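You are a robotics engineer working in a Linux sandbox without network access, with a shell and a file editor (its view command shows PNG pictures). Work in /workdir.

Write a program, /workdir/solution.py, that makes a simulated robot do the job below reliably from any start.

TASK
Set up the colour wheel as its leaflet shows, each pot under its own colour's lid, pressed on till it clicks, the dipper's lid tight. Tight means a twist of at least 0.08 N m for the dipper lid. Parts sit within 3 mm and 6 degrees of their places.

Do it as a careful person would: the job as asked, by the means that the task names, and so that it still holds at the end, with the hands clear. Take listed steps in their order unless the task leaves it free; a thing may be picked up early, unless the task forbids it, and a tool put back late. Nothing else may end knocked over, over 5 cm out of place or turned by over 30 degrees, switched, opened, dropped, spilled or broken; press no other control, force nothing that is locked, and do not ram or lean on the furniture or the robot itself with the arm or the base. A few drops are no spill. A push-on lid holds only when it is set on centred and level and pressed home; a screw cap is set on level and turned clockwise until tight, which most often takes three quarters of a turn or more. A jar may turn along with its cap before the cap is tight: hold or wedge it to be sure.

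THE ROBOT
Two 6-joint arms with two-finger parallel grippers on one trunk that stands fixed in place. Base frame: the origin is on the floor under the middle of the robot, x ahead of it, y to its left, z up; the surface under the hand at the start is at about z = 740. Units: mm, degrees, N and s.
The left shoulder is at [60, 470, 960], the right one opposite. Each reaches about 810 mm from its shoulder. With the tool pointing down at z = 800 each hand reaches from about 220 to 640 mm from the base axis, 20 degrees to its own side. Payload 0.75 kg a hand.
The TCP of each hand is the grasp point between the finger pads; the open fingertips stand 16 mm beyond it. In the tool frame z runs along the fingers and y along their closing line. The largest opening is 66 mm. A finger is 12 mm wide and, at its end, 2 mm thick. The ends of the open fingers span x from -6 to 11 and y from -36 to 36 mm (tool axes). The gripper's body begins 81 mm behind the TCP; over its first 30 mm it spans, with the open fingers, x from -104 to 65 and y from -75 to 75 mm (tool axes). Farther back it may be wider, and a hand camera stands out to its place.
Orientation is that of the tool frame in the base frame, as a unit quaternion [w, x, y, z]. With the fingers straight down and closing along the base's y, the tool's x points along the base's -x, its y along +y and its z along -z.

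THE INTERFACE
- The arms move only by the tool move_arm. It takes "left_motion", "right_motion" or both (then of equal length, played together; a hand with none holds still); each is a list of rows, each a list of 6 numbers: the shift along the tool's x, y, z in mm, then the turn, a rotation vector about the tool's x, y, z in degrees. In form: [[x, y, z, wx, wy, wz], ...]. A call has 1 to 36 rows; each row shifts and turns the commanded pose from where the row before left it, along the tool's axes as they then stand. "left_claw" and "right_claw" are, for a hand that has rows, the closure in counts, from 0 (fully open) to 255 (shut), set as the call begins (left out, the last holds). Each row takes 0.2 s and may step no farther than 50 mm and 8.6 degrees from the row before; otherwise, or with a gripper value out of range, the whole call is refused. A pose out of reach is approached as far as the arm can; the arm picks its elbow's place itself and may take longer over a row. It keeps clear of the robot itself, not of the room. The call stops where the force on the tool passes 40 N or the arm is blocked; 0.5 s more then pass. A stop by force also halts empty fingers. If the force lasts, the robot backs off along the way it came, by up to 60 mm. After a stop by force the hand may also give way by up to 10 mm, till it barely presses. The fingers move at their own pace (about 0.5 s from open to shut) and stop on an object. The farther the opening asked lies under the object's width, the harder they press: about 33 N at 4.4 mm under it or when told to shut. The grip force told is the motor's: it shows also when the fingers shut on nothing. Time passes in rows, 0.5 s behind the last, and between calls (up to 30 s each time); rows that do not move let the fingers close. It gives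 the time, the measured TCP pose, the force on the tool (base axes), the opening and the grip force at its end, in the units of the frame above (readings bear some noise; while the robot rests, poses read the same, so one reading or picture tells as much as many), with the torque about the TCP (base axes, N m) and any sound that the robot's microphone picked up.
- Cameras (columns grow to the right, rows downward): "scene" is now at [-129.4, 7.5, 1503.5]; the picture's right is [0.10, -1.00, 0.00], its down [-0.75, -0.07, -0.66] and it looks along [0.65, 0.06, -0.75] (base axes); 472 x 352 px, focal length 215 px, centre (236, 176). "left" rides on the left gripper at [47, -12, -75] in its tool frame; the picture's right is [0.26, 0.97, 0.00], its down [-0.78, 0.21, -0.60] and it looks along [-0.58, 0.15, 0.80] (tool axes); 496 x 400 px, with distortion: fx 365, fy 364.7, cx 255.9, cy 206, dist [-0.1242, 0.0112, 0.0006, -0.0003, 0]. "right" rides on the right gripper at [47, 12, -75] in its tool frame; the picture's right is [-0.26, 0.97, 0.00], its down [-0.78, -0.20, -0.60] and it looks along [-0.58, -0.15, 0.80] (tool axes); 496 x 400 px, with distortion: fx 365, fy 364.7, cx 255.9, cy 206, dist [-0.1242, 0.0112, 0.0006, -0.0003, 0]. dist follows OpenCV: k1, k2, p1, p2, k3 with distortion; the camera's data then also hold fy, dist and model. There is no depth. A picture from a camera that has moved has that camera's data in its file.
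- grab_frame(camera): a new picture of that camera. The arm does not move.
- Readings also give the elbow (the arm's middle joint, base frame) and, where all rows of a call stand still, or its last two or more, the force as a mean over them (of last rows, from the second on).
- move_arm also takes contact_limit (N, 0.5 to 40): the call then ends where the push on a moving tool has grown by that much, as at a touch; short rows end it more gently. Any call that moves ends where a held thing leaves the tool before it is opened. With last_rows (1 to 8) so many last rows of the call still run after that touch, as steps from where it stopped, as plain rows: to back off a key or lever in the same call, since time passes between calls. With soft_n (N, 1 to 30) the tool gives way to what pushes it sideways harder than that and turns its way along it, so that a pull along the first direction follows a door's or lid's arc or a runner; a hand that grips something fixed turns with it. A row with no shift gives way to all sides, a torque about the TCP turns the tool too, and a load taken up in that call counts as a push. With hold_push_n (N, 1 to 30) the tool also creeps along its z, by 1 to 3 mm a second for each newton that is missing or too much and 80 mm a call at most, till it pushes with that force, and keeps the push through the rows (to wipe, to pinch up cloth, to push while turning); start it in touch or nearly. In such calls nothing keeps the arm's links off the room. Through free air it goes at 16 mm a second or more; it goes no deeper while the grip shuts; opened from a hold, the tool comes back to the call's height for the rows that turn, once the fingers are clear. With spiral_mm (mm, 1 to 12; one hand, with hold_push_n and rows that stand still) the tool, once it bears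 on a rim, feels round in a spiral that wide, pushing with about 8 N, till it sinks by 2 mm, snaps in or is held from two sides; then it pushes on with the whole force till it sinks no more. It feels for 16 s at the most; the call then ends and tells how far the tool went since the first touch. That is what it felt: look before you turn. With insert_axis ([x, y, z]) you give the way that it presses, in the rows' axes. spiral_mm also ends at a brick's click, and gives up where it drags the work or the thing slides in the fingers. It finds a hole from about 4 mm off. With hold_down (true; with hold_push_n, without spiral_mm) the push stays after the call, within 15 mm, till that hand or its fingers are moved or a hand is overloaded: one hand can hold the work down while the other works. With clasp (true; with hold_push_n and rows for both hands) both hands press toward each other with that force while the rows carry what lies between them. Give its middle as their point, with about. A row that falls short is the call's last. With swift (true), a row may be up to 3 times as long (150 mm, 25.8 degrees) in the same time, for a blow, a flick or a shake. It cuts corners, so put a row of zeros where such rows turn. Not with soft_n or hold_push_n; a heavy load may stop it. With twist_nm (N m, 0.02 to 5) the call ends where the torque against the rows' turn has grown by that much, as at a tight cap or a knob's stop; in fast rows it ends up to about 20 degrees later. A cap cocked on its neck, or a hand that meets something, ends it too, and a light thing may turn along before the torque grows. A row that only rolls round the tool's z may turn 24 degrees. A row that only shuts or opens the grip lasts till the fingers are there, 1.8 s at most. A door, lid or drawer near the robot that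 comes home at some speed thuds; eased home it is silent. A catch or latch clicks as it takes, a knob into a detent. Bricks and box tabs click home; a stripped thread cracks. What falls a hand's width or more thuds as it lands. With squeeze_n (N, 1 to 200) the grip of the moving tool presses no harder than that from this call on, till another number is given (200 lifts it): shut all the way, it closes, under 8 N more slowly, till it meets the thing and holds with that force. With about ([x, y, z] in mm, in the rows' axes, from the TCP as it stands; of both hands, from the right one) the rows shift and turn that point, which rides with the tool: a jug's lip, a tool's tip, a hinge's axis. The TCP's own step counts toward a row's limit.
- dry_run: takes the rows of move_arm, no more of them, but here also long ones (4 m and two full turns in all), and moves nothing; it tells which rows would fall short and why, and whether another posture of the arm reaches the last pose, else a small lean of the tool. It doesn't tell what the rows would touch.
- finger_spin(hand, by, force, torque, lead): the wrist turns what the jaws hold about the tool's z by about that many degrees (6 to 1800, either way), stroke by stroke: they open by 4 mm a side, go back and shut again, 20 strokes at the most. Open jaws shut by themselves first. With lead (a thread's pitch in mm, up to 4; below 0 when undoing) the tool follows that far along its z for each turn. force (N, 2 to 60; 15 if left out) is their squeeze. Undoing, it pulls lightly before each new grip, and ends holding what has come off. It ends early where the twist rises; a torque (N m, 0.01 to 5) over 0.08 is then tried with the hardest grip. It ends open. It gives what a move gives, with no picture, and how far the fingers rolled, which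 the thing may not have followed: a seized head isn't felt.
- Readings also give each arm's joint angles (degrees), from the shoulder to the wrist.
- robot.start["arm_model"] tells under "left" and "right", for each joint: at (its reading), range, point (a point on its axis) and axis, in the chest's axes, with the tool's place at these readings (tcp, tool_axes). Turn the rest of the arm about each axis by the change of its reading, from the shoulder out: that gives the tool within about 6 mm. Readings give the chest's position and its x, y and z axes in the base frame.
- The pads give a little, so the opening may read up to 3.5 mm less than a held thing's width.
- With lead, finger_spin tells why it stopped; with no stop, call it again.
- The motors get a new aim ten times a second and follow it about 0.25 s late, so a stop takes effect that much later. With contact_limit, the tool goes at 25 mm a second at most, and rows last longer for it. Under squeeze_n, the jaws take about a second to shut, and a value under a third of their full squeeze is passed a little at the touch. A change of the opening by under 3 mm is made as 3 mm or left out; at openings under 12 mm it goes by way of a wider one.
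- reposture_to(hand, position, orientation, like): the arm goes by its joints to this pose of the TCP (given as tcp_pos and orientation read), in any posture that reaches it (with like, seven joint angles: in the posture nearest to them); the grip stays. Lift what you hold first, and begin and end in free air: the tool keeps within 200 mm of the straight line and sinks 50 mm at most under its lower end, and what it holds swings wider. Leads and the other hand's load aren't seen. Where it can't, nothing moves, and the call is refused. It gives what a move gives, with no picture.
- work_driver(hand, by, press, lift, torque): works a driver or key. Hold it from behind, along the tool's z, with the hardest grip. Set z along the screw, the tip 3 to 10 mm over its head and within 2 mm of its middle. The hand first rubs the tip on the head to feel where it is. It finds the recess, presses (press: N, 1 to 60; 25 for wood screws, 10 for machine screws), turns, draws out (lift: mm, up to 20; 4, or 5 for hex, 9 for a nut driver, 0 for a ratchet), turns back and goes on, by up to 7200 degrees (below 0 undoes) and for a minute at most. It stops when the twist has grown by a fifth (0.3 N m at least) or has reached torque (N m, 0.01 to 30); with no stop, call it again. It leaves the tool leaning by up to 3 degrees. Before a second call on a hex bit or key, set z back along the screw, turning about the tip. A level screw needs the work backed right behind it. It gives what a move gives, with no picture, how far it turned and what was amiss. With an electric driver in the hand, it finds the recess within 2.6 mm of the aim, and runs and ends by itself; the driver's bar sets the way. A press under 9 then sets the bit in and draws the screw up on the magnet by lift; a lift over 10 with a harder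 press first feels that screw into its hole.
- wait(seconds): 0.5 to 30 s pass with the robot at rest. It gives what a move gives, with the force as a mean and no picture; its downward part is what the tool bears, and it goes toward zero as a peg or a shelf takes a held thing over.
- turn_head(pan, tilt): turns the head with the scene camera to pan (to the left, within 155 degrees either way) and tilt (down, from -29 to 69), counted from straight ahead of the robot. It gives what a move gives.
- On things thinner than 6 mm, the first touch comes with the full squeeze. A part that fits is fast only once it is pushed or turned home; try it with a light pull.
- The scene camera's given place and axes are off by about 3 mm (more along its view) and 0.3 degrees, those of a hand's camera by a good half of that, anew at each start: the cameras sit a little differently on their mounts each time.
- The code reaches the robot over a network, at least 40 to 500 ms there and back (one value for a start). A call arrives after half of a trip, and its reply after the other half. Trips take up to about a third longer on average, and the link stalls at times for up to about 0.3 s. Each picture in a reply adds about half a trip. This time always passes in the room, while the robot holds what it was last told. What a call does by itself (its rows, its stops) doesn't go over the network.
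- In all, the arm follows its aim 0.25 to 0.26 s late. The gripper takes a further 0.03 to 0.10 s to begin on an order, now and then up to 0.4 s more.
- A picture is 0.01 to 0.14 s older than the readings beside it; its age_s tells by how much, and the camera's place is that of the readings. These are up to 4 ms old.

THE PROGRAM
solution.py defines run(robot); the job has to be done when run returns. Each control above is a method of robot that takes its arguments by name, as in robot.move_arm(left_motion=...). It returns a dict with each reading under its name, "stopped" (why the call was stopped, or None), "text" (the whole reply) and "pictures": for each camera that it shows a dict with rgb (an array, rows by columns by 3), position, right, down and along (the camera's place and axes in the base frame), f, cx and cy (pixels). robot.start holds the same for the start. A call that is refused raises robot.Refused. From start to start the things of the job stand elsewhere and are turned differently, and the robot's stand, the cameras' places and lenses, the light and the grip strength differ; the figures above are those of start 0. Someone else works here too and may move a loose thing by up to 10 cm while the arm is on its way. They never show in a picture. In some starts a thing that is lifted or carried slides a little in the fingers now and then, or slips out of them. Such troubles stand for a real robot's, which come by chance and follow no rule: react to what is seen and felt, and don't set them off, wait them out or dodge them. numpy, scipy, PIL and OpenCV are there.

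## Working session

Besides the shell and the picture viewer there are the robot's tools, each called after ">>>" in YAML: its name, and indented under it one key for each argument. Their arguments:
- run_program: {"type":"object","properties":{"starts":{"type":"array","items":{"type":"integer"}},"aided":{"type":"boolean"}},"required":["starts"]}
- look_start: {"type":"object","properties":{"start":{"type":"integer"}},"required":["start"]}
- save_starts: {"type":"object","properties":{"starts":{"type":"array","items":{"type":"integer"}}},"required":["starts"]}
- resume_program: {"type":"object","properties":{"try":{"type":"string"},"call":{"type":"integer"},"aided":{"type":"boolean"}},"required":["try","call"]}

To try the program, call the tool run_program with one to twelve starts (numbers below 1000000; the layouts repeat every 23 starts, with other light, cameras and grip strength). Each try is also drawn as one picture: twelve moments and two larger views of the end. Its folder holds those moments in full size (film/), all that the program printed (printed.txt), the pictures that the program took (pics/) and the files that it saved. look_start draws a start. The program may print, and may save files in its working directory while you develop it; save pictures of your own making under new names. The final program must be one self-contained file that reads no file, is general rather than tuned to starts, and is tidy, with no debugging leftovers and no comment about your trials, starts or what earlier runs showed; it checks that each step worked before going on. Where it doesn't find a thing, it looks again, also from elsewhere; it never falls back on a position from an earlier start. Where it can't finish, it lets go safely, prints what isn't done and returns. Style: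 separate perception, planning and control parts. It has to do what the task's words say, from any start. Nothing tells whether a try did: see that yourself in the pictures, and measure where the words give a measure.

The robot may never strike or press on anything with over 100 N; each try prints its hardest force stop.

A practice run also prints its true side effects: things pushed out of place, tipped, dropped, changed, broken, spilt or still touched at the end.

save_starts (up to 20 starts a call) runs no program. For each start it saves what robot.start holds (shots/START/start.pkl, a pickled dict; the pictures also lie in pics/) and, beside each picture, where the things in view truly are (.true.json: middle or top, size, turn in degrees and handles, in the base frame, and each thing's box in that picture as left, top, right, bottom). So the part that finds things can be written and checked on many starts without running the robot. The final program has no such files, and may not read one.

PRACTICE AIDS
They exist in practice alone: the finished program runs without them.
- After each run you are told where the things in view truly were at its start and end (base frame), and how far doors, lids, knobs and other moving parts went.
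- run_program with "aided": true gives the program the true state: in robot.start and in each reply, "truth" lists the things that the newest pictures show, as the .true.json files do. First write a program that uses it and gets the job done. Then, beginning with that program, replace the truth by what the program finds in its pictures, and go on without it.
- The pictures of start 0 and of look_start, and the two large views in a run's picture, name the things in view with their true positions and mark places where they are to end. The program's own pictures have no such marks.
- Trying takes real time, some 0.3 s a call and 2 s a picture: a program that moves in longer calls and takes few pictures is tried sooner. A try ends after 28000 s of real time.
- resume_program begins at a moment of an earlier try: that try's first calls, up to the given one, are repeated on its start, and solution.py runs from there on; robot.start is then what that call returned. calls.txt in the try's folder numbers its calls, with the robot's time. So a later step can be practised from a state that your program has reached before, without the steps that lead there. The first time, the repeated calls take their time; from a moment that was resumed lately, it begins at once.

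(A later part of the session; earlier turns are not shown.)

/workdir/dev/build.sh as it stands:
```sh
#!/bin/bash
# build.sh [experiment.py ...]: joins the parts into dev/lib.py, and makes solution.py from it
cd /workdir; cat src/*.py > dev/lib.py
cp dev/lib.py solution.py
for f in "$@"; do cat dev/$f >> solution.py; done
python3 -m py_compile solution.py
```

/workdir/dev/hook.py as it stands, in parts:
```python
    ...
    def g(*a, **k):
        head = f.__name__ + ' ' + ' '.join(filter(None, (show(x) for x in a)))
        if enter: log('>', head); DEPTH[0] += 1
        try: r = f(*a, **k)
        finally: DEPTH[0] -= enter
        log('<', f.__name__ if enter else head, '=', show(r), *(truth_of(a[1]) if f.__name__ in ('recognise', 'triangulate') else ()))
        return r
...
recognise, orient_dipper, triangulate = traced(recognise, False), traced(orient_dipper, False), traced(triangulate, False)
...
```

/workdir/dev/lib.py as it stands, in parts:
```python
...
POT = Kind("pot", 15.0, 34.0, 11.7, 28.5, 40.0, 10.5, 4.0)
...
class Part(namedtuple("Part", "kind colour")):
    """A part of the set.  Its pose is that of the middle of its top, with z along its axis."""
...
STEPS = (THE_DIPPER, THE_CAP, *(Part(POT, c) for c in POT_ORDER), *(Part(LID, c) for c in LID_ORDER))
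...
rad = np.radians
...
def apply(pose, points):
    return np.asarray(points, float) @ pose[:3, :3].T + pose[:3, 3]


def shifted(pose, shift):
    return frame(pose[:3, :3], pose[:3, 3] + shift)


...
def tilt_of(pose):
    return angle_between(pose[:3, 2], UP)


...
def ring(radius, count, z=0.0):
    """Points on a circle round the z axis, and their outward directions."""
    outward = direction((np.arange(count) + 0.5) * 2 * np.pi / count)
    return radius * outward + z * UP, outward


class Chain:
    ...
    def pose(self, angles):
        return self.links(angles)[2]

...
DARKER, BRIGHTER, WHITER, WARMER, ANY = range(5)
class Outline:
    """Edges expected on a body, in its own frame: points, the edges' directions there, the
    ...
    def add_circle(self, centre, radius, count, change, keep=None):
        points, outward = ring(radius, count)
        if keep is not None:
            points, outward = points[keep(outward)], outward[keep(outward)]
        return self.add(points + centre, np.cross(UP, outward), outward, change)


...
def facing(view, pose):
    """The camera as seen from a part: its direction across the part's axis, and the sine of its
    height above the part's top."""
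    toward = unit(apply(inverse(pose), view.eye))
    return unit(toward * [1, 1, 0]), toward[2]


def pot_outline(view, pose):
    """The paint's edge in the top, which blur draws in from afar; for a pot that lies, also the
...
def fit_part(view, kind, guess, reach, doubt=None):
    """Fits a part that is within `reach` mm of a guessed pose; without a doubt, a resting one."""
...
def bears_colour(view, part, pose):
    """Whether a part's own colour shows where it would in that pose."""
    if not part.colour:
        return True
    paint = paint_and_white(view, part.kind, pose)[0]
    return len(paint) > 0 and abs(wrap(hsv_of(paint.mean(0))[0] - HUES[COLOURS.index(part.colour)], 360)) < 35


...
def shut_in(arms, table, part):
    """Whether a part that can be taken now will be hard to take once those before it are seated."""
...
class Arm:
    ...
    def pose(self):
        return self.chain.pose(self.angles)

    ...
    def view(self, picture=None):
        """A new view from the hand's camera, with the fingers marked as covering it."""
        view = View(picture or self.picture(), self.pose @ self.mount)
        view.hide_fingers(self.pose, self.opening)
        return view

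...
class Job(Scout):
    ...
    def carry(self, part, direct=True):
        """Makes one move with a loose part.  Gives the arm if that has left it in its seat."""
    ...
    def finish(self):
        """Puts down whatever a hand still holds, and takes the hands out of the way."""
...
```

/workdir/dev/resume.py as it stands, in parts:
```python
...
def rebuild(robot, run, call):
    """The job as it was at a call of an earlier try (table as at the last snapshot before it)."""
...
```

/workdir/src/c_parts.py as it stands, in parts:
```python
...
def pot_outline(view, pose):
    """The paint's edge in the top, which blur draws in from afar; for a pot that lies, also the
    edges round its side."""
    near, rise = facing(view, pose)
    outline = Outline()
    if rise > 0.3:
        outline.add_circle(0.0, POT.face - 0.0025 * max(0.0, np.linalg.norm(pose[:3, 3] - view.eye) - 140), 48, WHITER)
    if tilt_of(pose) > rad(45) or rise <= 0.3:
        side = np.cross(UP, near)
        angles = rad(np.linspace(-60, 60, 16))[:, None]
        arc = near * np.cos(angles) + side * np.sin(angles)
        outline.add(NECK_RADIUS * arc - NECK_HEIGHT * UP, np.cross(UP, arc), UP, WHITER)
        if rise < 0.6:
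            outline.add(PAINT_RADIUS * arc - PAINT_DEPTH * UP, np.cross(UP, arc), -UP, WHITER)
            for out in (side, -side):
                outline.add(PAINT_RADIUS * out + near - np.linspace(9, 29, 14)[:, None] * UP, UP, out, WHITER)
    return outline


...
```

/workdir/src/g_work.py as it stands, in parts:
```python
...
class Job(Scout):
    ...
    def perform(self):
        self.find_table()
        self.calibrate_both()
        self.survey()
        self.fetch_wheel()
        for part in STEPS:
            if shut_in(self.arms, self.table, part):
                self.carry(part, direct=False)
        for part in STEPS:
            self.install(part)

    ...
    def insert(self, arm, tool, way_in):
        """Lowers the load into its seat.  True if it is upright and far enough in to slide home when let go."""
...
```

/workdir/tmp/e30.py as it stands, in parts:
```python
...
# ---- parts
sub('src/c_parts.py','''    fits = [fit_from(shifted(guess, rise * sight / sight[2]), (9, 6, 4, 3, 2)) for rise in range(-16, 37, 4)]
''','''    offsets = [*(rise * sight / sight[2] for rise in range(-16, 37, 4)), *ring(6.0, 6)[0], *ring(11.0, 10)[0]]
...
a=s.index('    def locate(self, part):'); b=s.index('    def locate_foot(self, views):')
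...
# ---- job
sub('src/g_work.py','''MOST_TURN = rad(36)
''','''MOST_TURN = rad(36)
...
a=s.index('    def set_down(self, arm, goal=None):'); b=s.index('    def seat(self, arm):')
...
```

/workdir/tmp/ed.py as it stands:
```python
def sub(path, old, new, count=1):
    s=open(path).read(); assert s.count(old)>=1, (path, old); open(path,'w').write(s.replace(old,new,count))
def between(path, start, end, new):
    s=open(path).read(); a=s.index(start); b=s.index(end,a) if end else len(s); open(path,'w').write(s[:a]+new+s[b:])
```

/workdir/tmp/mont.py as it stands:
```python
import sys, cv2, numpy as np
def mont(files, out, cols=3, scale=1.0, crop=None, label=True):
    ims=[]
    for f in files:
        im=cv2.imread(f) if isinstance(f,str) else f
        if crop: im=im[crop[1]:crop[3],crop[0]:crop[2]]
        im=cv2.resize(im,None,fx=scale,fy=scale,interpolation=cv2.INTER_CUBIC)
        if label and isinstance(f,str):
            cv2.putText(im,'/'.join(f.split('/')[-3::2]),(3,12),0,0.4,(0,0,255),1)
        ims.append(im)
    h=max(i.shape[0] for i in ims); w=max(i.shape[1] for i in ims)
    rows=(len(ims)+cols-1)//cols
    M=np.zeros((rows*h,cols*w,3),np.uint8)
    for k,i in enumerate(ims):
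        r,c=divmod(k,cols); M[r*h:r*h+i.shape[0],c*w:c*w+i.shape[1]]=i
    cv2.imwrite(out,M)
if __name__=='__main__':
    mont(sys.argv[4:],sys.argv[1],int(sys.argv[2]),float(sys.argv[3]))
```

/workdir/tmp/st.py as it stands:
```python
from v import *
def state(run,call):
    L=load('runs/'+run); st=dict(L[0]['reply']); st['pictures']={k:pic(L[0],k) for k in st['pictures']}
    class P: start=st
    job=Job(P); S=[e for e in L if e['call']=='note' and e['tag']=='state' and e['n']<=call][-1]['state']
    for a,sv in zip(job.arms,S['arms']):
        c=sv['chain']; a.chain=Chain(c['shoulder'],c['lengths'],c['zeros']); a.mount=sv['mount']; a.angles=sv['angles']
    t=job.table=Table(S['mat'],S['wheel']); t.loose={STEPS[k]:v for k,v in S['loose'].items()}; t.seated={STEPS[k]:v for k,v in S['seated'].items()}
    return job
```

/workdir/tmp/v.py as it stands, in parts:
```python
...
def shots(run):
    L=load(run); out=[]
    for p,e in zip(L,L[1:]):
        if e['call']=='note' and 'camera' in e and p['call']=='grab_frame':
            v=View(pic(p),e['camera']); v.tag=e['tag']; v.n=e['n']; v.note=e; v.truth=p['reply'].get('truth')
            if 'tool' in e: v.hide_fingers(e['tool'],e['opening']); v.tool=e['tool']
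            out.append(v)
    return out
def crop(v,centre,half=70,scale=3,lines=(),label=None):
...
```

```bash
cd /workdir && cat tmp/v.py; cat dev/rec.py; cat src/b_view.py | sed -n 1,215p
```

```text
import sys; sys.path.insert(0,'dev'); sys.path.insert(0,'tmp')
from lib import *
from rec import load,pic
from mont import mont
np.set_printoptions(precision=2,suppress=True,linewidth=220)
def shots(run):
    L=load(run); out=[]
    for p,e in zip(L,L[1:]):
        if e['call']=='note' and 'camera' in e and p['call']=='grab_frame':
            v=View(pic(p),e['camera']); v.tag=e['tag']; v.n=e['n']; v.note=e; v.truth=p['reply'].get('truth')
            if 'tool' in e: v.hide_fingers(e['tool'],e['opening']); v.tool=e['tool']
            out.append(v)
    return out
def crop(v,centre,half=70,scale=3,lines=(),label=None):
    c=np.round(v.project(np.array(centre,float)[None])[0]).astype(int)
    im=cv2.copyMakeBorder(v.image[...,::-1].astype(np.uint8),500,500,500,500,0)
    c=np.clip(c,-300,700)
    im=im[500+c[1]-half:500+c[1]+half,500+c[0]-half:500+c[0]+half]
    im=cv2.resize(im,None,fx=scale,fy=scale,interpolation=cv2.INTER_CUBIC)
    for pts in lines:
        for p in (v.project(pts)-c+half+0.5)*scale-0.5: cv2.circle(im,tuple(np.round(p*16).astype(int)),10,(0,0,255),-1,cv2.LINE_AA,4)
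    if label: cv2.putText(im,label,(3,14),0,0.5,(0,0,255),1)
    return im
def part_named(name):
    if name=='water dipper': return THE_DIPPER
    if name=='dipper lid': return THE_CAP
    w=name.split()
    if name.endswith('paint pot'): return Part(POT,w[0])
    if name.endswith('pot lid'): return Part(LID,w[0])
def true_pose(e):
    p=part_named(e['name']); t=rad(e['tilt']); ax=np.array([-np.sin(t),0,np.cos(t)])
    c=np.array(e['centre'],float)
    if t<0.05: return frame(turn_z(rad(e['yaw'])),[c[0],c[1],e['foot_top_z'][0]+p.kind.height])
    return stance(c+ax*p.kind.height/2,ax)
def layout(s):
    import json
    T={}
    for c in ('scene','left','right'):
        for e in json.load(open('shots/%d/pics/000_%s.true.json'%(s,c)))['things']: T[e['name']]=e
    w=T['colour wheel disc']
    t=Table(frame(np.eye(3),[550,w['centre'][1],752]),frame(turn_z(rad(w['yaw'])),[*w['centre'][:2],769]))
    for n,e in T.items():
        if part_named(n): t.loose[part_named(n)]=true_pose(e)
    return t
def data(s):
    import pickle
    D=pickle.load(open('tmp/data%d.pkl'%s,'rb')); out=[]
    for d in D['V']:
        v=View({**d['png'],'rgb':cv2.imdecode(d['png']['rgb'],1)},d['camera']); v.hide_fingers(d['tool'],d['opening'])
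        v.tag,v.n,v.truth,v.tool,v.hand=d['tag'],d['n'],d['truth'],d['tool'],d['hand']; out.append(v)
    T=[e for v in out for e in v.truth if 'disc' in e['name']][0]
    return out,Table(frame(np.eye(3),[D['wheel'][0,3]+550-T['centre'][0],D['wheel'][1,3],752]),D['wheel']),D
DS=(100,101,103,105,112,113,114,92,99,109)
def truths(v):
    return {part_named(e['name']):true_pose(e) for e in v.truth if part_named(e['name'])}
def offset(V,t):
    T=[e for v in V if v.tag=='survey' for e in v.truth if 'disc' in e['name']][0]
    return np.r_[t.wheel[:2,3]-T['centre'][:2],0]
def hsv(c):
    return cv2.cvtColor(np.asarray(c,np.float32).reshape(1,-1,3),cv2.COLOR_RGB2HSV)[0]
import pickle, cv2, numpy as np, sys, time
class Rec:
    """Records every call and reply to log.pkl (stream of pickles)."""
    def __init__(s,robot):
        s._r=robot; s.start=robot.start; s.Refused=robot.Refused; s.f=open('log.pkl','wb'); s.n=0; s.truth=robot.start.get('truth')
        s.dump(dict(call='start',reply=s.pack(robot.start)))
    def pack(s,r):
        r=dict(r); r['pictures']={k:{**p,'rgb':cv2.imencode('.png',np.asarray(p['rgb']))[1]} for k,p in (r.get('pictures') or {}).items()}; return r
    def dump(s,e): pickle.dump(e,s.f); s.f.flush()
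    def note(s,tag,**k): s.dump(dict(call='note',tag=tag,n=s.n,**k))
    def __getattr__(s,name):
        def f(**k):
            r=getattr(s._r,name)(**k); s.n+=1; s.truth=r.get('truth',s.truth); s.dump(dict(call=name,args=k,reply=s.pack(r),n=s.n)); return r
        return f
def load(path):
    out=[]
    with open(path+'/log.pkl','rb') as f:
        while True:
            try: out.append(pickle.load(f))
            except EOFError: return out
def pic(e,h=None):
    P=e['reply']['pictures']; p=P[h] if h else next(iter(P.values())); return {**p,'rgb':cv2.imdecode(p['rgb'],1)}


# ======================================================================================
# Perception: pictures and edges
# ======================================================================================

def finger_line(line, side, opening, along):
    """Tool-frame points at the fractions `along` of a line on one finger."""
    points = line[0] + np.asarray(along)[:, None] * (line[1] - line[0])
    return (points + [0.0, opening / 2, 0.0]) * [1.0, side, 1.0]


def camera_pose(picture):
    axes = np.array([picture["right"], picture["down"], picture["along"]], float).T
    return frame(nearest_rotation(axes), picture["position"])


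class View:
    """A picture together with the pose of its camera."""

    def __init__(self, picture, pose):
        self.image = np.asarray(picture["rgb"], np.float32)
        self.focal = np.array([picture["f"], picture.get("fy", picture["f"])], float)
        self.centre = np.array([picture["cx"], picture["cy"]], float) - 0.5
        self.distortion = np.array(picture.get("dist", np.zeros(5)), float)
        self.pose = pose
        self.open = np.ones(self.image.shape[:2], np.float32)

    @property
    def eye(self):
        return self.pose[:3, 3]

    def project(self, points):
        local = (points - self.eye) @ self.pose[:3, :3]
        depth = np.maximum(local[..., 2], 1e-3)
        x, y = local[..., 0] / depth, local[..., 1] / depth
        k1, k2, p1, p2, k3 = self.distortion
        r2 = np.minimum(x * x + y * y, 2.5)
        gain = 1 + r2 * (k1 + r2 * (k2 + r2 * k3))
        bent = np.stack([x * gain + 2 * p1 * x * y + p2 * (r2 + 2 * x * x),
                         y * gain + 2 * p2 * x * y + p1 * (r2 + 2 * y * y)], -1)
        return np.clip(bent * self.focal + self.centre, -1e4, 1e4)

    def rays(self, pixels):
        """Unit directions, in base axes, of the lines of sight through the pixels."""
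        pixels = np.asarray(pixels, float)
        matrix = np.diag([*self.focal, 1.0])
        matrix[:2, 2] = self.centre
        flat = cv2.undistortPointsIter(pixels.reshape(-1, 1, 2), matrix, self.distortion,
                                       None, None, (3, 30, 1e-9)).reshape(pixels.shape)
        return unit(np.concatenate([flat, np.ones_like(flat[..., :1])], -1)) @ self.pose[:3, :3].T

    def on_level(self, pixels, z):
        rays = self.rays(pixels)
        return self.eye + rays * (z - self.eye[2]) / np.minimum(rays[..., 2:], -1e-3)

    def sample(self, pixels, layer=None):
        """Values of the picture, or of a layer of its size, at a list or grid of pixels."""
        grid = np.asarray(pixels, np.float32)
        if grid.ndim == 2:
            return self.sample(grid[None], layer)[0]
        return cv2.remap(self.image if layer is None else layer, grid[..., 0], grid[..., 1],
                         cv2.INTER_LINEAR, borderMode=cv2.BORDER_CONSTANT)

    def shows(self, points):
        return self.sample(self.project(points), self.open) > 0.99

    def without(self, bodies):
        """This view with the convex outlines of some sets of points marked as covered."""
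        other = copy.copy(self)
        other.open = self.open.copy()
        for points in bodies:
            if ((points - self.eye) @ self.pose[:3, 2]).min() > 20:
                hull = cv2.convexHull(np.round(self.project(points)).astype(np.int32))
                cv2.fillConvexPoly(other.open, hull, 0.0)
                cv2.polylines(other.open, [hull], True, 0.0, 3)
        return other

    def hide_fingers(self, tool, opening):
        for side in (-1, 1):
            outline = np.vstack([finger_line(FINGER_FRONT, side, opening, np.linspace(2.8, 0, 12)),
                                 finger_line(FINGER_TIP, side, opening, [1.0, 0.0]),
                                 finger_line(FINGER_BACK, side, opening, np.linspace(0, 1.6, 12))])
            pixels = self.project(apply(tool, outline))
            corner = [pixels[0, 0] + side * 500, pixels[-1, 1] + 500]
            polygon = np.round(np.vstack([pixels, corner])).astype(np.int32)
            cv2.fillPoly(self.open, [polygon], 0.0)
            cv2.polylines(self.open, [polygon], True, 0.0, 5)


def warmth(colours):
    """High on bright wood, low on the grey mat."""
    return 1.5 * np.log(colours[..., 0] + 10) - np.log(colours[..., 2] + 10)


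class Overhead:
    """A view redrawn as from straight above, on a square grid round a centre and on its level."""

    def __init__(self, view, centre, half, pitch):
        self.pitch, self.centre = pitch, centre
        self.grid = self.offsets(half) + centre
        pixels = view.project(self.grid)
        self.colours = view.sample(pixels)
        self.seen = (view.sample(pixels, view.open) > 0.99).astype(np.float32)

    def offsets(self, half):
        count = int(half / self.pitch)
        x, y = np.meshgrid(*[np.arange(-count, count + 1) * self.pitch] * 2, indexing="ij")
        return np.stack([x, y, np.zeros_like(x)], -1)

    def mean(self, layer, zone):
        """A layer's mean over a zone round each point, and the share of the zone in view."""
        kernel = (zone / zone.sum()).astype(np.float32)
        total, cover = (cv2.filter2D(a.astype(np.float32), -1, kernel, borderType=cv2.BORDER_CONSTANT)
                        for a in (layer * self.seen, self.seen))
        return total / (cover + 1e-3), cover

    def contrast(self, layer, high, low, least=1.0):
        """How much a layer is higher in one zone than in another; it fades where less than the
        share `least` of them is in view."""
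        (first, first_cover), (second, second_cover) = self.mean(layer, high), self.mean(layer, low)
        return (first - second) * np.clip(np.minimum(first_cover, second_cover) / least, 0, 1) ** 4

    def roundness(self, inner, outer):
        """How well edges run along a ring round each point, from -1 to 1."""
        colours = cv2.GaussianBlur(np.log(self.colours + 10), (0, 0), 0.7)
        slope = np.gradient(colours, axis=0) + 1j * np.gradient(colours, axis=1)
        edges = (slope ** 2).sum(2) / ((np.abs(slope) ** 2).sum(2) + 0.003) * cv2.erode(self.seen, np.ones((7, 7)))
        offsets = self.offsets(outer) @ [1, 1j, 0]
        zone = (np.abs(offsets) > inner) & (np.abs(offsets) < outer)
        kernel = zone * np.exp(2j * np.angle(offsets)) / zone.sum()
        return sum(cv2.filter2D(part(edges).astype(np.float32), -1, part(kernel).astype(np.float32),
                                borderType=cv2.BORDER_CONSTANT) for part in (np.real, np.imag))

    def peak(self, layer, reach=np.inf):
        """A layer's highest value within reach of the centre, and its place."""
        layer = np.where(np.abs(self.grid - self.centre).max(2) <= reach, layer, -np.inf)
        index = np.unravel_index(layer.argmax(), layer.shape)
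        return layer[index], self.grid[index]


DARKER, BRIGHTER, WHITER, WARMER, ANY = range(5)


class Outline:
    """Edges expected on a body, in its own frame: points, the edges' directions there, the
    way across them, and how the picture changes when going that way."""

    def __init__(self):
        self.points, self.along, self.across = np.zeros((3, 0, 3))
        self.change = np.zeros(0, int)

    def add(self, points, along, across, change):
        self.points = np.vstack([self.points, points])
        self.along = np.vstack([self.along, np.broadcast_to(along, points.shape)])
        self.across = np.vstack([self.across, np.broadcast_to(across, points.shape)])
        self.change = np.r_[self.change, np.full(len(points), change)]
        return self

    def add_circle(self, centre, radius, count, change, keep=None):
        points, outward = ring(radius, count)
        if keep is not None:
            points, outward = points[keep(outward)], outward[keep(outward)]
        return self.add(points + centre, np.cross(UP, outward), outward, change)


def find_edges(view, pose, outline, span):
    """Looks up to `span` pixels across each point of a posed outline for its edge.
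    Gives the edges' pixels, their normals, which were in view and which were found."""
    points = apply(pose, outline.points)
    pixels = view.project(points)
    along = view.project(points + 0.05 * unit(outline.along) @ pose[:3, :3].T) - pixels
    across = view.project(points + 0.05 * outline.across @ pose[:3, :3].T) - pixels
    normals = unit(along[:, ::-1] * [1, -1])
    normals *= np.where((normals * across).sum(1) < 0, -1, 1)[:, None]
    offsets = np.arange(-span - 3, span + 3.1, 0.5)
    probes = pixels[:, None] + offsets[None, :, None] * normals[:, None]
    clear = view.sample(probes, view.open) > 0.99
    slope = 2 * gaussian_filter1d(view.sample(probes), 2, axis=1, order=1)
    inside = view.sample(pixels - 3 * normals)
    lacking = inside.max(1, keepdims=True) - inside + 1.0
    whitening = (slope * (lacking / lacking.sum(1, keepdims=True))[:, None]).sum(2)
    choices = [-slope.mean(2), slope.mean(2), whitening, slope[..., 0] - slope[..., 2], np.sqrt((slope ** 2).mean(2))]
    strength = np.choose(outline.change[:, None], choices)
    before, middle, after = strength[:, 5:-7], strength[:, 6:-6], strength[:, 7:-5]
    peak = (middle >= before) & (middle > after) & (middle > 2.0) & clear[:, 3:-9] & clear[:, 9:-3]
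    enough = np.maximum(8.0, 0.5 * np.where(peak, middle, 0).max(1, keepdims=True))
    score = np.where(peak, np.minimum(middle, enough) * np.exp(-(offsets[6:-6] / span) ** 2), 0)
    best = score.argmax(1)
    a, b, c = (s[np.arange(len(best)), best] for s in (before, middle, after))
    distance = offsets[best + 6] + 0.25 * np.clip((a - c) / np.minimum(a - 2 * b + c, -1e-6), -2, 2)
    in_view = clear[:, len(offsets) // 2]
    return pixels + distance[:, None] * normals, normals, in_view, in_view & (score.max(1) > 0)


class Fit:
    """A fitted pose, with how many outline points were in view and how many lay on edges."""

    def __init__(self, pose, in_view, matched):
        self.pose, self.in_view, self.matched = pose, in_view, matched

    @property
    def share(self):
        return self.matched / max(self.in_view, 1)


def fit_outline(views, pose, outline, spans, doubt, prior=None, slack=0.8):
    """Fits a body's pose to the edges in one or more views, searching ever closer.
    `doubt` is the spread of the prior pose: shifts and turns along the base axes, or a matrix
    with one such step in each column.
    `outline` may be a function of the view and the pose, for edges that depend on them.
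    An edge within `slack` pixels of its place counts as a match."""
    prior = pose if prior is None else prior
    stiffness = np.diag(1 / np.square(doubt)) if np.ndim(doubt) == 1 else np.linalg.inv(doubt @ doubt.T)
    in_view, errors = 0, np.zeros(0)
```

```bash
cd /workdir && cat > tmp/q1.py <<'E'
from st import *
job=state('029_start11',82); t=job.table
V=[v for v in shots('runs/029_start11') if v.n in (82,85)]
part=Part(POT,'orange'); g=t.loose[part]
ims=[]
for v in V:
    o=pot_outline(v,g); print(v.n,v.eye,facing(v,g))
    ims.append(crop(v,g[:3,3],70,3,[apply(g,o.points)]))
    f=fit_part(v,POT,g,4.0); print(f.in_view,f.matched,f.pose[:3,3],bears_colour(v,part,f.pose))
im=np.hstack(ims); full=cv2.resize(V[-1].image[...,::-1].astype(np.uint8),None,fx=420/400,fy=420/400)
cv2.imwrite('tmp/a.png',np.hstack([im,full]))
E
python3 tmp/q1.py
```

```text
82 [ 480.12 -114.72  987.59] (array([-0.88, -0.48,  0.  ]), np.float64(0.697437785258129))
48 48 [660.92 -14.35 786.01] True
85 [548.17 -93.51 826.7 ] (array([-0.83, -0.56,  0.  ]), np.float64(0.28297457192333103))
49 28 [657.57 -17.01 786.16] True
```

View /workdir/tmp/a.png

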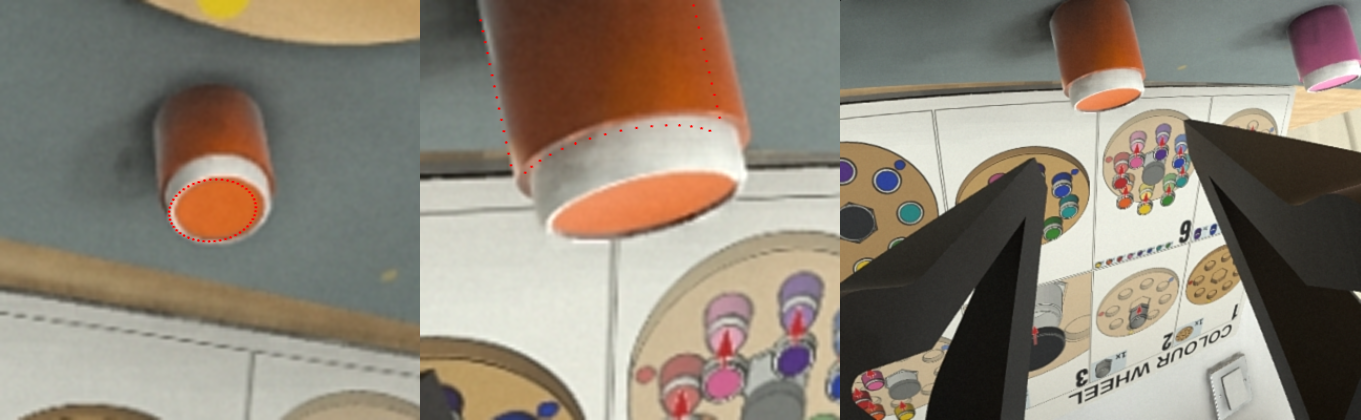

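```bash
cd /workdir && python3 - <<'E'
import sys; sys.path.insert(0,'tmp')
from ed import *
sub('src/c_parts.py','''    """The paint's edge in the top, which blur draws in from afar; for a pot that lies, also the
    edges round its side."""
    near, rise = facing(view, pose)
    outline = Outline()
    if rise > 0.3:
        outline.add_circle(0.0, POT.face - 0.0025 * max(0.0, np.linalg.norm(pose[:3, 3] - view.eye) - 140), 48, WHITER)
    if tilt_of(pose) > rad(45) or rise <= 0.3:
''','''    """The paint's edge in the top, which blur draws in from afar; for a pot that lies or is seen
    from low down, also the edges round its side."""
    near, rise = facing(view, pose)
    outline, lying = Outline(), tilt_of(pose) > rad(45)
    if rise > (0.3 if lying else 0.15):
        outline.add_circle(0.0, POT.face - 0.0025 * max(0.0, np.linalg.norm(pose[:3, 3] - view.eye) - 140), 48, WHITER)
    if lying or rise <= 0.3:
''')
sub('src/g_work.py','''        for part in STEPS:
            if shut_in(''','''        for part in STEPS * 3:
            if shut_in(''')
E
dev/build.sh hook.py; cat > tmp/q1.py <<'E'
from st import *
job=state('029_start11',82); t=job.table
V=[v for v in shots('runs/029_start11') if v.n in (82,85)]
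part=Part(POT,'orange'); g=t.loose[part]
v=V[-1]; ims=[]
print(t.wheel[:3,3],g[:3,3])
for off in [np.zeros(3),*ring(6.0,6)[0]]:
    f=fit_part(v,POT,shifted(g,off),4.0); print(f.in_view,f.matched,f.pose[:3,3],bears_colour(v,part,f.pose))
p=recognise(v,part,g); print(p[:3,3])
cv2.imwrite('tmp/a.png',crop(v,g[:3,3],70,4,[apply(p,pot_outline(v,p).points)]))
E
python3 tmp/q1.py
```

```text
[517.36 -33.79 769.06] [662.24 -15.92 786.01]
102 59 [660.64 -14.32 786.24] True
102 54 [661.17 -14.13 786.11] True
102 59 [660.88 -14.1  786.15] True
102 59 [660.48 -14.44 786.3 ] True
98 27 [658.49 -16.63 786.34] True
100 20 [661.39 -20.44 786.  ] True
108 14 [667.06 -20.17 785.99] True
[660.64 -14.32 786.24]
```

View /workdir/tmp/a.png

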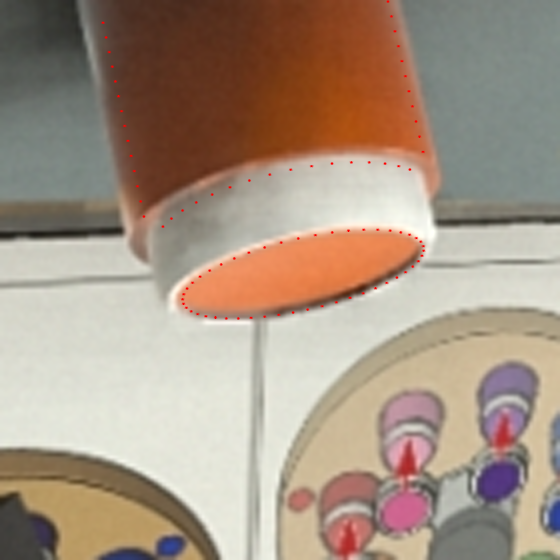

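```bash
cd /workdir && python3 - <<'E'
import sys; sys.path.insert(0,'tmp')
from ed import *
sub('src/c_parts.py','''    if lying or rise <= 0.3:
''','''    if lying or rise <= 0.15:
''')
E
dev/build.sh hook.py; python3 tmp/q1.py; cat > dev/x_o1.py <<'E'

def _run(robot):
    job = rebuild(robot, '029_start11', 80)
    for part in STEPS * 3:
        if shut_in(job.arms, job.table, part):
            job.carry(part, direct=False)
    job.finish()
E
dev/build.sh hook.py resume.py x_o1.py
```

```text
[517.36 -33.79 769.06] [662.24 -15.92 786.01]
48 48 [660.72 -14.48 786.26] True
48 47 [661.15 -14.14 786.1 ] True
48 47 [660.99 -14.22 786.15] True
48 48 [660.56 -14.58 786.31] True
48 48 [660.31 -14.8  786.41] True
48 16 [661.6  -16.61 786.11] True
48 16 [663.46 -15.75 785.99] True
[660.72 -14.48 786.26]
```

>>> resume_program:
  try: "029_start11"
  call: 80
  aided: true

```text
start 11: the program ran to its end; ended at 153 s after 20 calls; force stops 0; side effects: none; picture: runs/030_start11/film.png
truly, at the start (base frame, mm): colour wheel disc middle [510.0, -40.0, 760.0], turned -90.0 degrees; yellow paint pot middle [430.0, 212.0, 769.0], turned -128.0 degrees; orange paint pot middle [653.0, -22.0, 769.0], turned -75.0 degrees; red paint pot middle [344.0, 249.0, 757.0], turned 178.0 degrees; pink paint pot middle [630.0, 95.0, 769.0], turned -126.0 degrees; purple paint pot middle [367.0, 130.0, 755.0], turned 90.0 degrees; blue paint pot middle [421.0, 274.0, 769.0], turned 4.0 degrees; teal paint pot middle [367.0, -150.0, 757.0], turned 37.0 degrees; green paint pot middle [460.0, 342.0, 769.0], turned 162.0 degrees; water dipper middle [633.0, 292.0, 777.0], turned -105.0 degrees; yellow pot lid middle [342.0, -361.0, 745.0], turned -26.0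 degrees; orange pot lid middle [457.0, -406.0, 757.0], turned -20.0 degrees; red pot lid middle [664.0, -212.0, 757.0], turned -57.0 degrees; pink pot lid middle [433.0, -190.0, 757.0], turned -90.0 degrees; purple pot lid middle [592.0, -219.0, 757.0], turned -144.0 degrees; blue pot lid middle [433.0, -256.0, 757.0], turned -90.0 degrees
truly, at the end (base frame, mm): colour wheel disc middle [510.0, -40.0, 760.0], turned -90.0 degrees; yellow paint pot middle [430.0, 212.0, 769.0], turned -128.0 degrees; orange paint pot middle [556.0, -274.0, 769.0], turned -7.0 degrees; red paint pot middle [344.0, 249.0, 757.0], turned 178.0 degrees; pink paint pot middle [630.0, 95.0, 769.0], turned -126.0 degrees; purple paint pot middle [367.0, 130.0, 755.0], turned 90.0 degrees; blue paint pot middle [421.0, 274.0, 769.0], turned 4.0 degrees; teal paint pot middle [367.0, -150.0, 757.0], turned 37.0 degrees; green paint pot middle [460.0, 342.0, 769.0], turned 162.0 degrees; water dipper middle [633.0, 292.0, 777.0], turned -105.0 degrees; yellow pot lid middle [342.0, -361.0, 745.0], turned -26.0 degrees; orange pot lid middle [457.0, -406.0, 757.0], turned -20.0 degrees; pink pot lid middle [433.0, -190.0, 757.0], turned -90.0 degrees; purple pot lid middle [592.0, -219.0, 757.0], turned -144.0 degrees; blue pot lid middle [433.0, -256.0, 757.0], turned -90.0 degrees; teal pot lid middle [501.0, -256.0, 757.0], turned -90.0 degrees
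calls 20 cpu 5
```

```bash
cd /workdir && cut -c1-200 runs/030_start11/trace.txt
```

```text
   0  > carry orange pot
   2   < recognise orange pot [662.2 -15.9 786. ]<0.0@151 = [660.3 -14.6 786. ]<0.0@142 ([653.0, -22.0, 769.0], 0, -75.0)
   2   < locate orange pot = True
   2   plan orange pot [660.3 -14.6 786. ]<0.0@142 Move(29.5 R lean 55 goal [ 563.8 -274.1  786. ]<0.0@0)
   5   < recognise orange pot [660.3 -14.6 786. ]<0.0@142 = [660.3 -14.3 786.1]<0.1@168 ([653.0, -22.0, 769.0], 0, -75.0)
   6   < settle R [649.2 -23.7 788.1]<125.0@40 [ 3.2  0.  16.5] = [-0.1 -1.1 -1.3]
   7   < pick R orange pot [-11.1  -9.3   2. ]<125.0@40 = True
   7   > set_down R [ 563.8 -274.1  786. ]<0.0@0
  11    < recognise orange pot [ 574.1 -294.3  831. ]<0.8@-139 = [ 575.2 -297.6  831.6]<0.8@-175 ([567.0, -299.0, 814.0], 1, -8.0)
  11    < hover R [ 568.4 -286.7  790. ]<125.1@110 = 
  12    < settle R [ 567.3 -283.4  795.8]<124.6@110 [24.7  0.1 29.1] = [-0.6 -0.9 -0.5]
  13    < lower R [ 567.3 -283.4  789.3]<124.6@110 = 0.20
  16    < let_go R pot = None
  16   < set_down = None
  16  < carry = None
```

```bash
cd /workdir && cat > tmp/q2.py <<'E'
from st import *
V=[v for v in shots('runs/029_start19') if 100<=v.n<=114]
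ims=[crop(v,[608,209,775],85 ,2,label=str(v.n)) for v in V]
for v in V: print(v.n,v.eye,[ (e) for e in v.truth if 'dipper'in e['name']][:1])
cv2.imwrite('tmp/a.png',np.vstack([np.hstack(ims[:4]),np.hstack(ims[4:8])]))
E
python3 tmp/q2.py | cut -c1-400 | head -4
```

```text
100 [ 456.01  184.35 1068.83] [{'name': 'water dipper', 'centre': [602.0, 210.0, 775.0], 'size': [46.0, 53.0, 49.0], 'yaw': -53.0, 'tilt': 91, 'foot_top_z': [740.0, 810.0]}]
102 [550.86 273.23 937.58] [{'name': 'water dipper', 'centre': [602.0, 210.0, 775.0], 'size': [46.0, 53.0, 49.0], 'yaw': -53.0, 'tilt': 91, 'foot_top_z': [740.0, 810.0]}]
104 [517.21 225.14 930.02] [{'name': 'water dipper', 'centre': [602.0, 210.0, 775.0], 'size': [46.0, 53.0, 49.0], 'yaw': -53.0, 'tilt': 91, 'foot_top_z': [740.0, 810.0]}]
106 [522.79 160.49 925.5 ] [{'name': 'water dipper', 'centre': [602.0, 210.0, 775.0], 'size': [46.0, 53.0, 49.0], 'yaw': -53.0, 'tilt': 91, 'foot_top_z': [740.0, 810.0]}]
```

View /workdir/tmp/a.png

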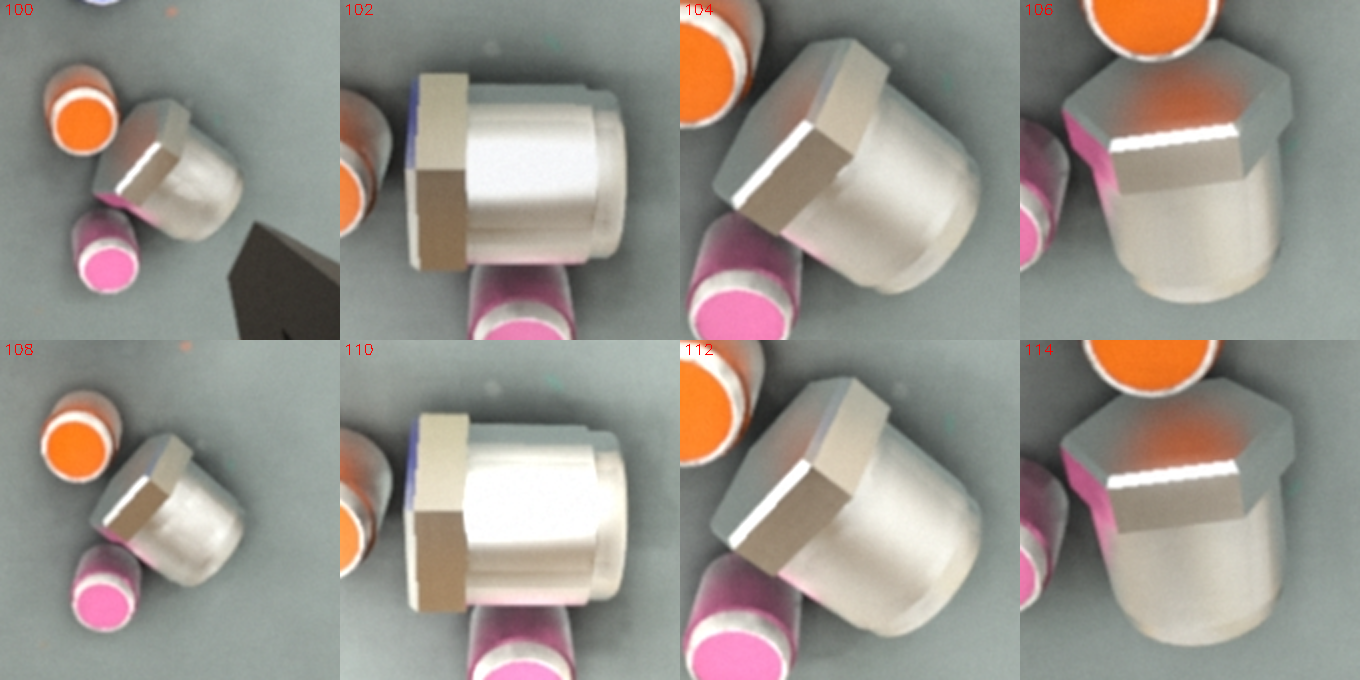

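```bash
cd /workdir && sed -n 215,380p src/b_view.py
```

```text
    in_view, errors = 0, np.zeros(0)
    for span in spans:
        sightings, in_view = [], 0
        for view in views:
            shape = outline(view, pose) if callable(outline) else outline
            pixels, normals, visible, found = find_edges(view, pose, shape, span)
            sightings.append((view, shape.points[found], pixels[found], normals[found]))
            in_view += visible.sum()

        def misfit(trial):
            return np.concatenate([((view.project(apply(trial, points)) - pixels) * normals).sum(1)
                                   for view, points, pixels, normals in sightings])

        scale = max(0.75 * slack, span / 3)
        for _ in range(3):
            errors = misfit(pose)
            slopes = np.stack([(misfit(nudged(pose, step)) - errors) / step.sum()
                               for step in np.diag([0.01] * 3 + [1e-4] * 3)], 1)
            weights = 1 / (1 + (errors / scale) ** 2) ** 2 / (2 * scale) ** 2
            pull = slopes.T @ (weights * errors) + stiffness @ step_between(prior, pose)
            pose = nudged(pose, -np.linalg.solve(slopes.T @ (slopes * weights[:, None]) + stiffness, pull))
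        errors = misfit(pose)
    return Fit(pose, in_view, int((np.abs(errors) < slack).sum()))


def doubt_of(level, height, tilt, spin):
    """Spread of a pose: mm sideways and in height, degrees of tilt and of spin."""
    return np.array([level, level, height, rad(tilt), rad(tilt), rad(spin)])


def locate_camera(pictures, mount):
    """The camera's pose on the hand, from the fingers' outline in its (picture, opening)s."""
    views = {View(picture, mount): opening for picture, opening in pictures}

    def fingers(view, _):
        outline = Outline()
        for side in (-1, 1):
            for line, ends, across in ((FINGER_TIP, (0.2, 0.8), (0, -side, 1)),
                                       (FINGER_BACK, (0, 1), (-1, -side, 0)),
                                       (FINGER_FRONT, (0, 1), (1, 0, 1))):
                points = finger_line(line, side, views[view], np.linspace(*ends, 8))
                outline.add(points, points[1] - points[0], across, BRIGHTER)
        return outline

    fit = fit_outline(list(views), np.eye(4), fingers, (16, 10, 6, 3, 2), doubt_of(3, 3, 0.01, 0.01))
    return inverse(fit.pose) @ mount


# ======================================================================================
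# Perception: the mat and the wheel
# ======================================================================================

def search_mat(view, centre):
    """The pose of the grey mat, which lies under the given point, on the wooden table."""
    plan = Overhead(view, np.r_[centre[:2], MAT_Z], 800, 6.0)
    best = (-np.inf, None)
    for spin in rad(np.arange(-12, 13, 2)):
        off = (np.abs(plan.offsets(480) @ turn_z(spin))[..., :2] - MAT_HALF).max(2)
        score, place = plan.peak(plan.contrast(warmth(plan.colours), abs(off - 14) < 12, abs(off + 14) < 12, 0.5), 300)
        best = max(best, (score, frame(turn_z(spin), place)), key=lambda found: found[0])
    return best[1]


def mat_outline():
    outline = Outline()
    for outward in direction(np.arange(4) * np.pi / 2):
        along = np.cross(UP, outward)
        spread = np.abs(along[:2]) @ MAT_HALF - 15
        outline.add(outward * np.r_[MAT_HALF, 0.0] + np.arange(-spread, spread, 12)[:, None] * along, along, outward, WARMER)
    return outline


def well_direction(colour):
    """Direction of a colour's well in the wheel's frame, whose x points at the yellow dot."""
    return direction(-COLOURS.index(colour) * np.pi / 4)


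def wheel_outline(empty_wells=COLOURS, empty_socket=True, dots=True):
    outline = Outline().add_circle(0.0, WHEEL_RADIUS, 160, DARKER)
    for colour in empty_wells:
        outline.add_circle(WELL_RING * well_direction(colour), WELL_RADIUS, 36, BRIGHTER)
    for colour in DOTTED if dots else ():
        outline.add_circle(DOT_RING * well_direction(colour), DOT_RADIUS, 20, ANY)
    for normal in direction(np.pi / 6 + np.arange(6 if empty_socket else 0) * np.pi / 3):
        along = np.cross(UP, normal)
        outline.add(SOCKET_APOTHEM * normal + np.linspace(-11, 11, 10)[:, None] * along,
                    along, normal, BRIGHTER)
    return outline


def search_wheel(view, guess, reach, empty_wells=COLOURS):
    """Finds the bright wheel and its dark wells within `reach` of a guessed pose and within a
    sixteenth of a turn.  Gives its pose and its contrast, about 1 at best."""
    plan = Overhead(view, guess[:3, 3], reach + WHEEL_RADIUS + 14, 1.5)
    light = np.log(plan.colours.mean(2) + 10)
    wood = (plan.colours[..., 0] > 1.15 * plan.colours[..., 2]).astype(np.float32)
    radius = np.linalg.norm(plan.offsets(23), axis=2)
    well = (np.tanh(2 * plan.contrast(light, abs(radius - 20) < 2.5, radius < 14))
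            * plan.mean(wood, radius < 22.5)[0] ** 4)
    radius = np.linalg.norm(plan.offsets(WHEEL_RADIUS + 14), axis=2) - WHEEL_RADIUS
    rim = np.tanh(4 * plan.contrast(warmth(plan.colours), abs(radius + 7) < 5, abs(radius - 8) < 5, least=0.3))
    best = (-np.inf, guess)
    for spin in rad(np.arange(-21, 24, 3)):
        rotation = turn_z(spin) @ guess[:3, :3]
        shifts = [np.round(WELL_RING / plan.pitch * rotation @ well_direction(c)).astype(int) for c in empty_wells]
        total = (3 * rim + sum(np.roll(well, -shift[:2], (0, 1)) for shift in shifts)) / (3 + len(shifts))
        score, place = plan.peak(total - 0.02 * abs(spin), reach)
        best = max(best, (score, frame(rotation, place)), key=lambda found: found[0])
    return best[1], best[0]


def orient_wheel(views, pose):
    """Turns a wheel pose by eighths so that its x points at the yellow dot."""
    spots = np.vstack([np.zeros((1, 3)), ring(2.5, 6)[0]])
    tints = np.zeros((8, 3))
    for view in views:
        for index, colour in enumerate(COLOURS):
            dot = apply(pose, DOT_RING * well_direction(colour) + spots)
            wood = apply(pose, DOT_RING * turn_z(0.2) @ well_direction(colour) + spots)
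            if view.shows(np.vstack([dot, wood])).all():
                dot, wood = (np.log(view.sample(view.project(p)).mean(0) + 10) for p in (dot, wood))
                tints[index] += dot - wood
    tints -= tints.mean(1, keepdims=True)
    expected = {"yellow": (0.3, 0.5, -0.8), "red": (0.8, -0.6, -0.2), "blue": (-0.6, -0.2, 0.8)}
    scores = [sum(tints[(COLOURS.index(colour) + k) % 8] @ expected[colour] for colour in DOTTED)
              for k in range(8)]
    return pose @ frame(turn_z(-np.argmax(scores) * np.pi / 4), 0.0)


def sight_bare_wheel(view, guess, oriented):
    """The empty wheel's pose as a camera sees it whose own pose is far from sure; None if it
    isn't there.  Unless the guess is `oriented`, its turn is found from the dots."""
    doubt = doubt_of(10, 10, 5, 5)
    pose, contrast = search_wheel(view, guess, 140)
    if contrast < 0.3:
        return None
    pose = fit_outline([view], pose, wheel_outline(empty_socket=False, dots=False), (14, 10, 6, 4), doubt).pose
    fit = fit_outline([view], pose if oriented else orient_wheel([view], pose), wheel_outline(), (8, 5, 3, 2), doubt)
    return fit.pose if fit.matched > 120 and fit.share > 0.55 else None


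ArmModel = namedtuple("ArmModel", "chain mount sightings")
ARM_DOUBT = np.r_[rad([1.0, 0.6, 0.6, 2.5, 2.0, 4.0]), [1.5] * 3, 1.2, 1.2, 0.4, [0.3] * 3, rad([0.2] * 3)]


def fit_arms(models, wheel):
    """Fits the errors of one arm or both to their sightings of the wheel, each being joint angles
    and the wheel's pose as seen from the camera.  Gives each arm's true chain and camera mount,
    the wheel's pose and the greatest misfit in mm."""
    spread = np.r_[doubt_of(30, 0.2, 0.05, 10), np.tile(ARM_DOUBT, len(models))]
    weights = np.outer([2.5 / max(1.0, np.linalg.norm(seen[:3, 3]) / 200)
                        for model in models for _, seen in model.sightings], [1, 1, 1, 150, 150, 150])

    def unpack(scaled):
        errors = scaled * spread
        return ([(model.chain.corrected(own[:12]), nudged(model.mount, own[12:]))
                 for model, own in zip(models, errors[6:].reshape(len(models), -1))], nudged(wheel, errors[:6]))

    def steps(scaled):
        truths, true_wheel = unpack(scaled)
        return np.array([step_between(true_wheel, chain.pose(angles) @ mount @ seen)
                         for model, (chain, mount) in zip(models, truths) for angles, seen in model.sightings])

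    best = least_squares(lambda scaled: np.r_[scaled, (steps(scaled) * weights).ravel()], np.zeros(len(spread)),
                         method="lm", xtol=1e-4, ftol=1e-4).x
    return (*unpack(best), np.abs(steps(best)[:, :3]).max())
```

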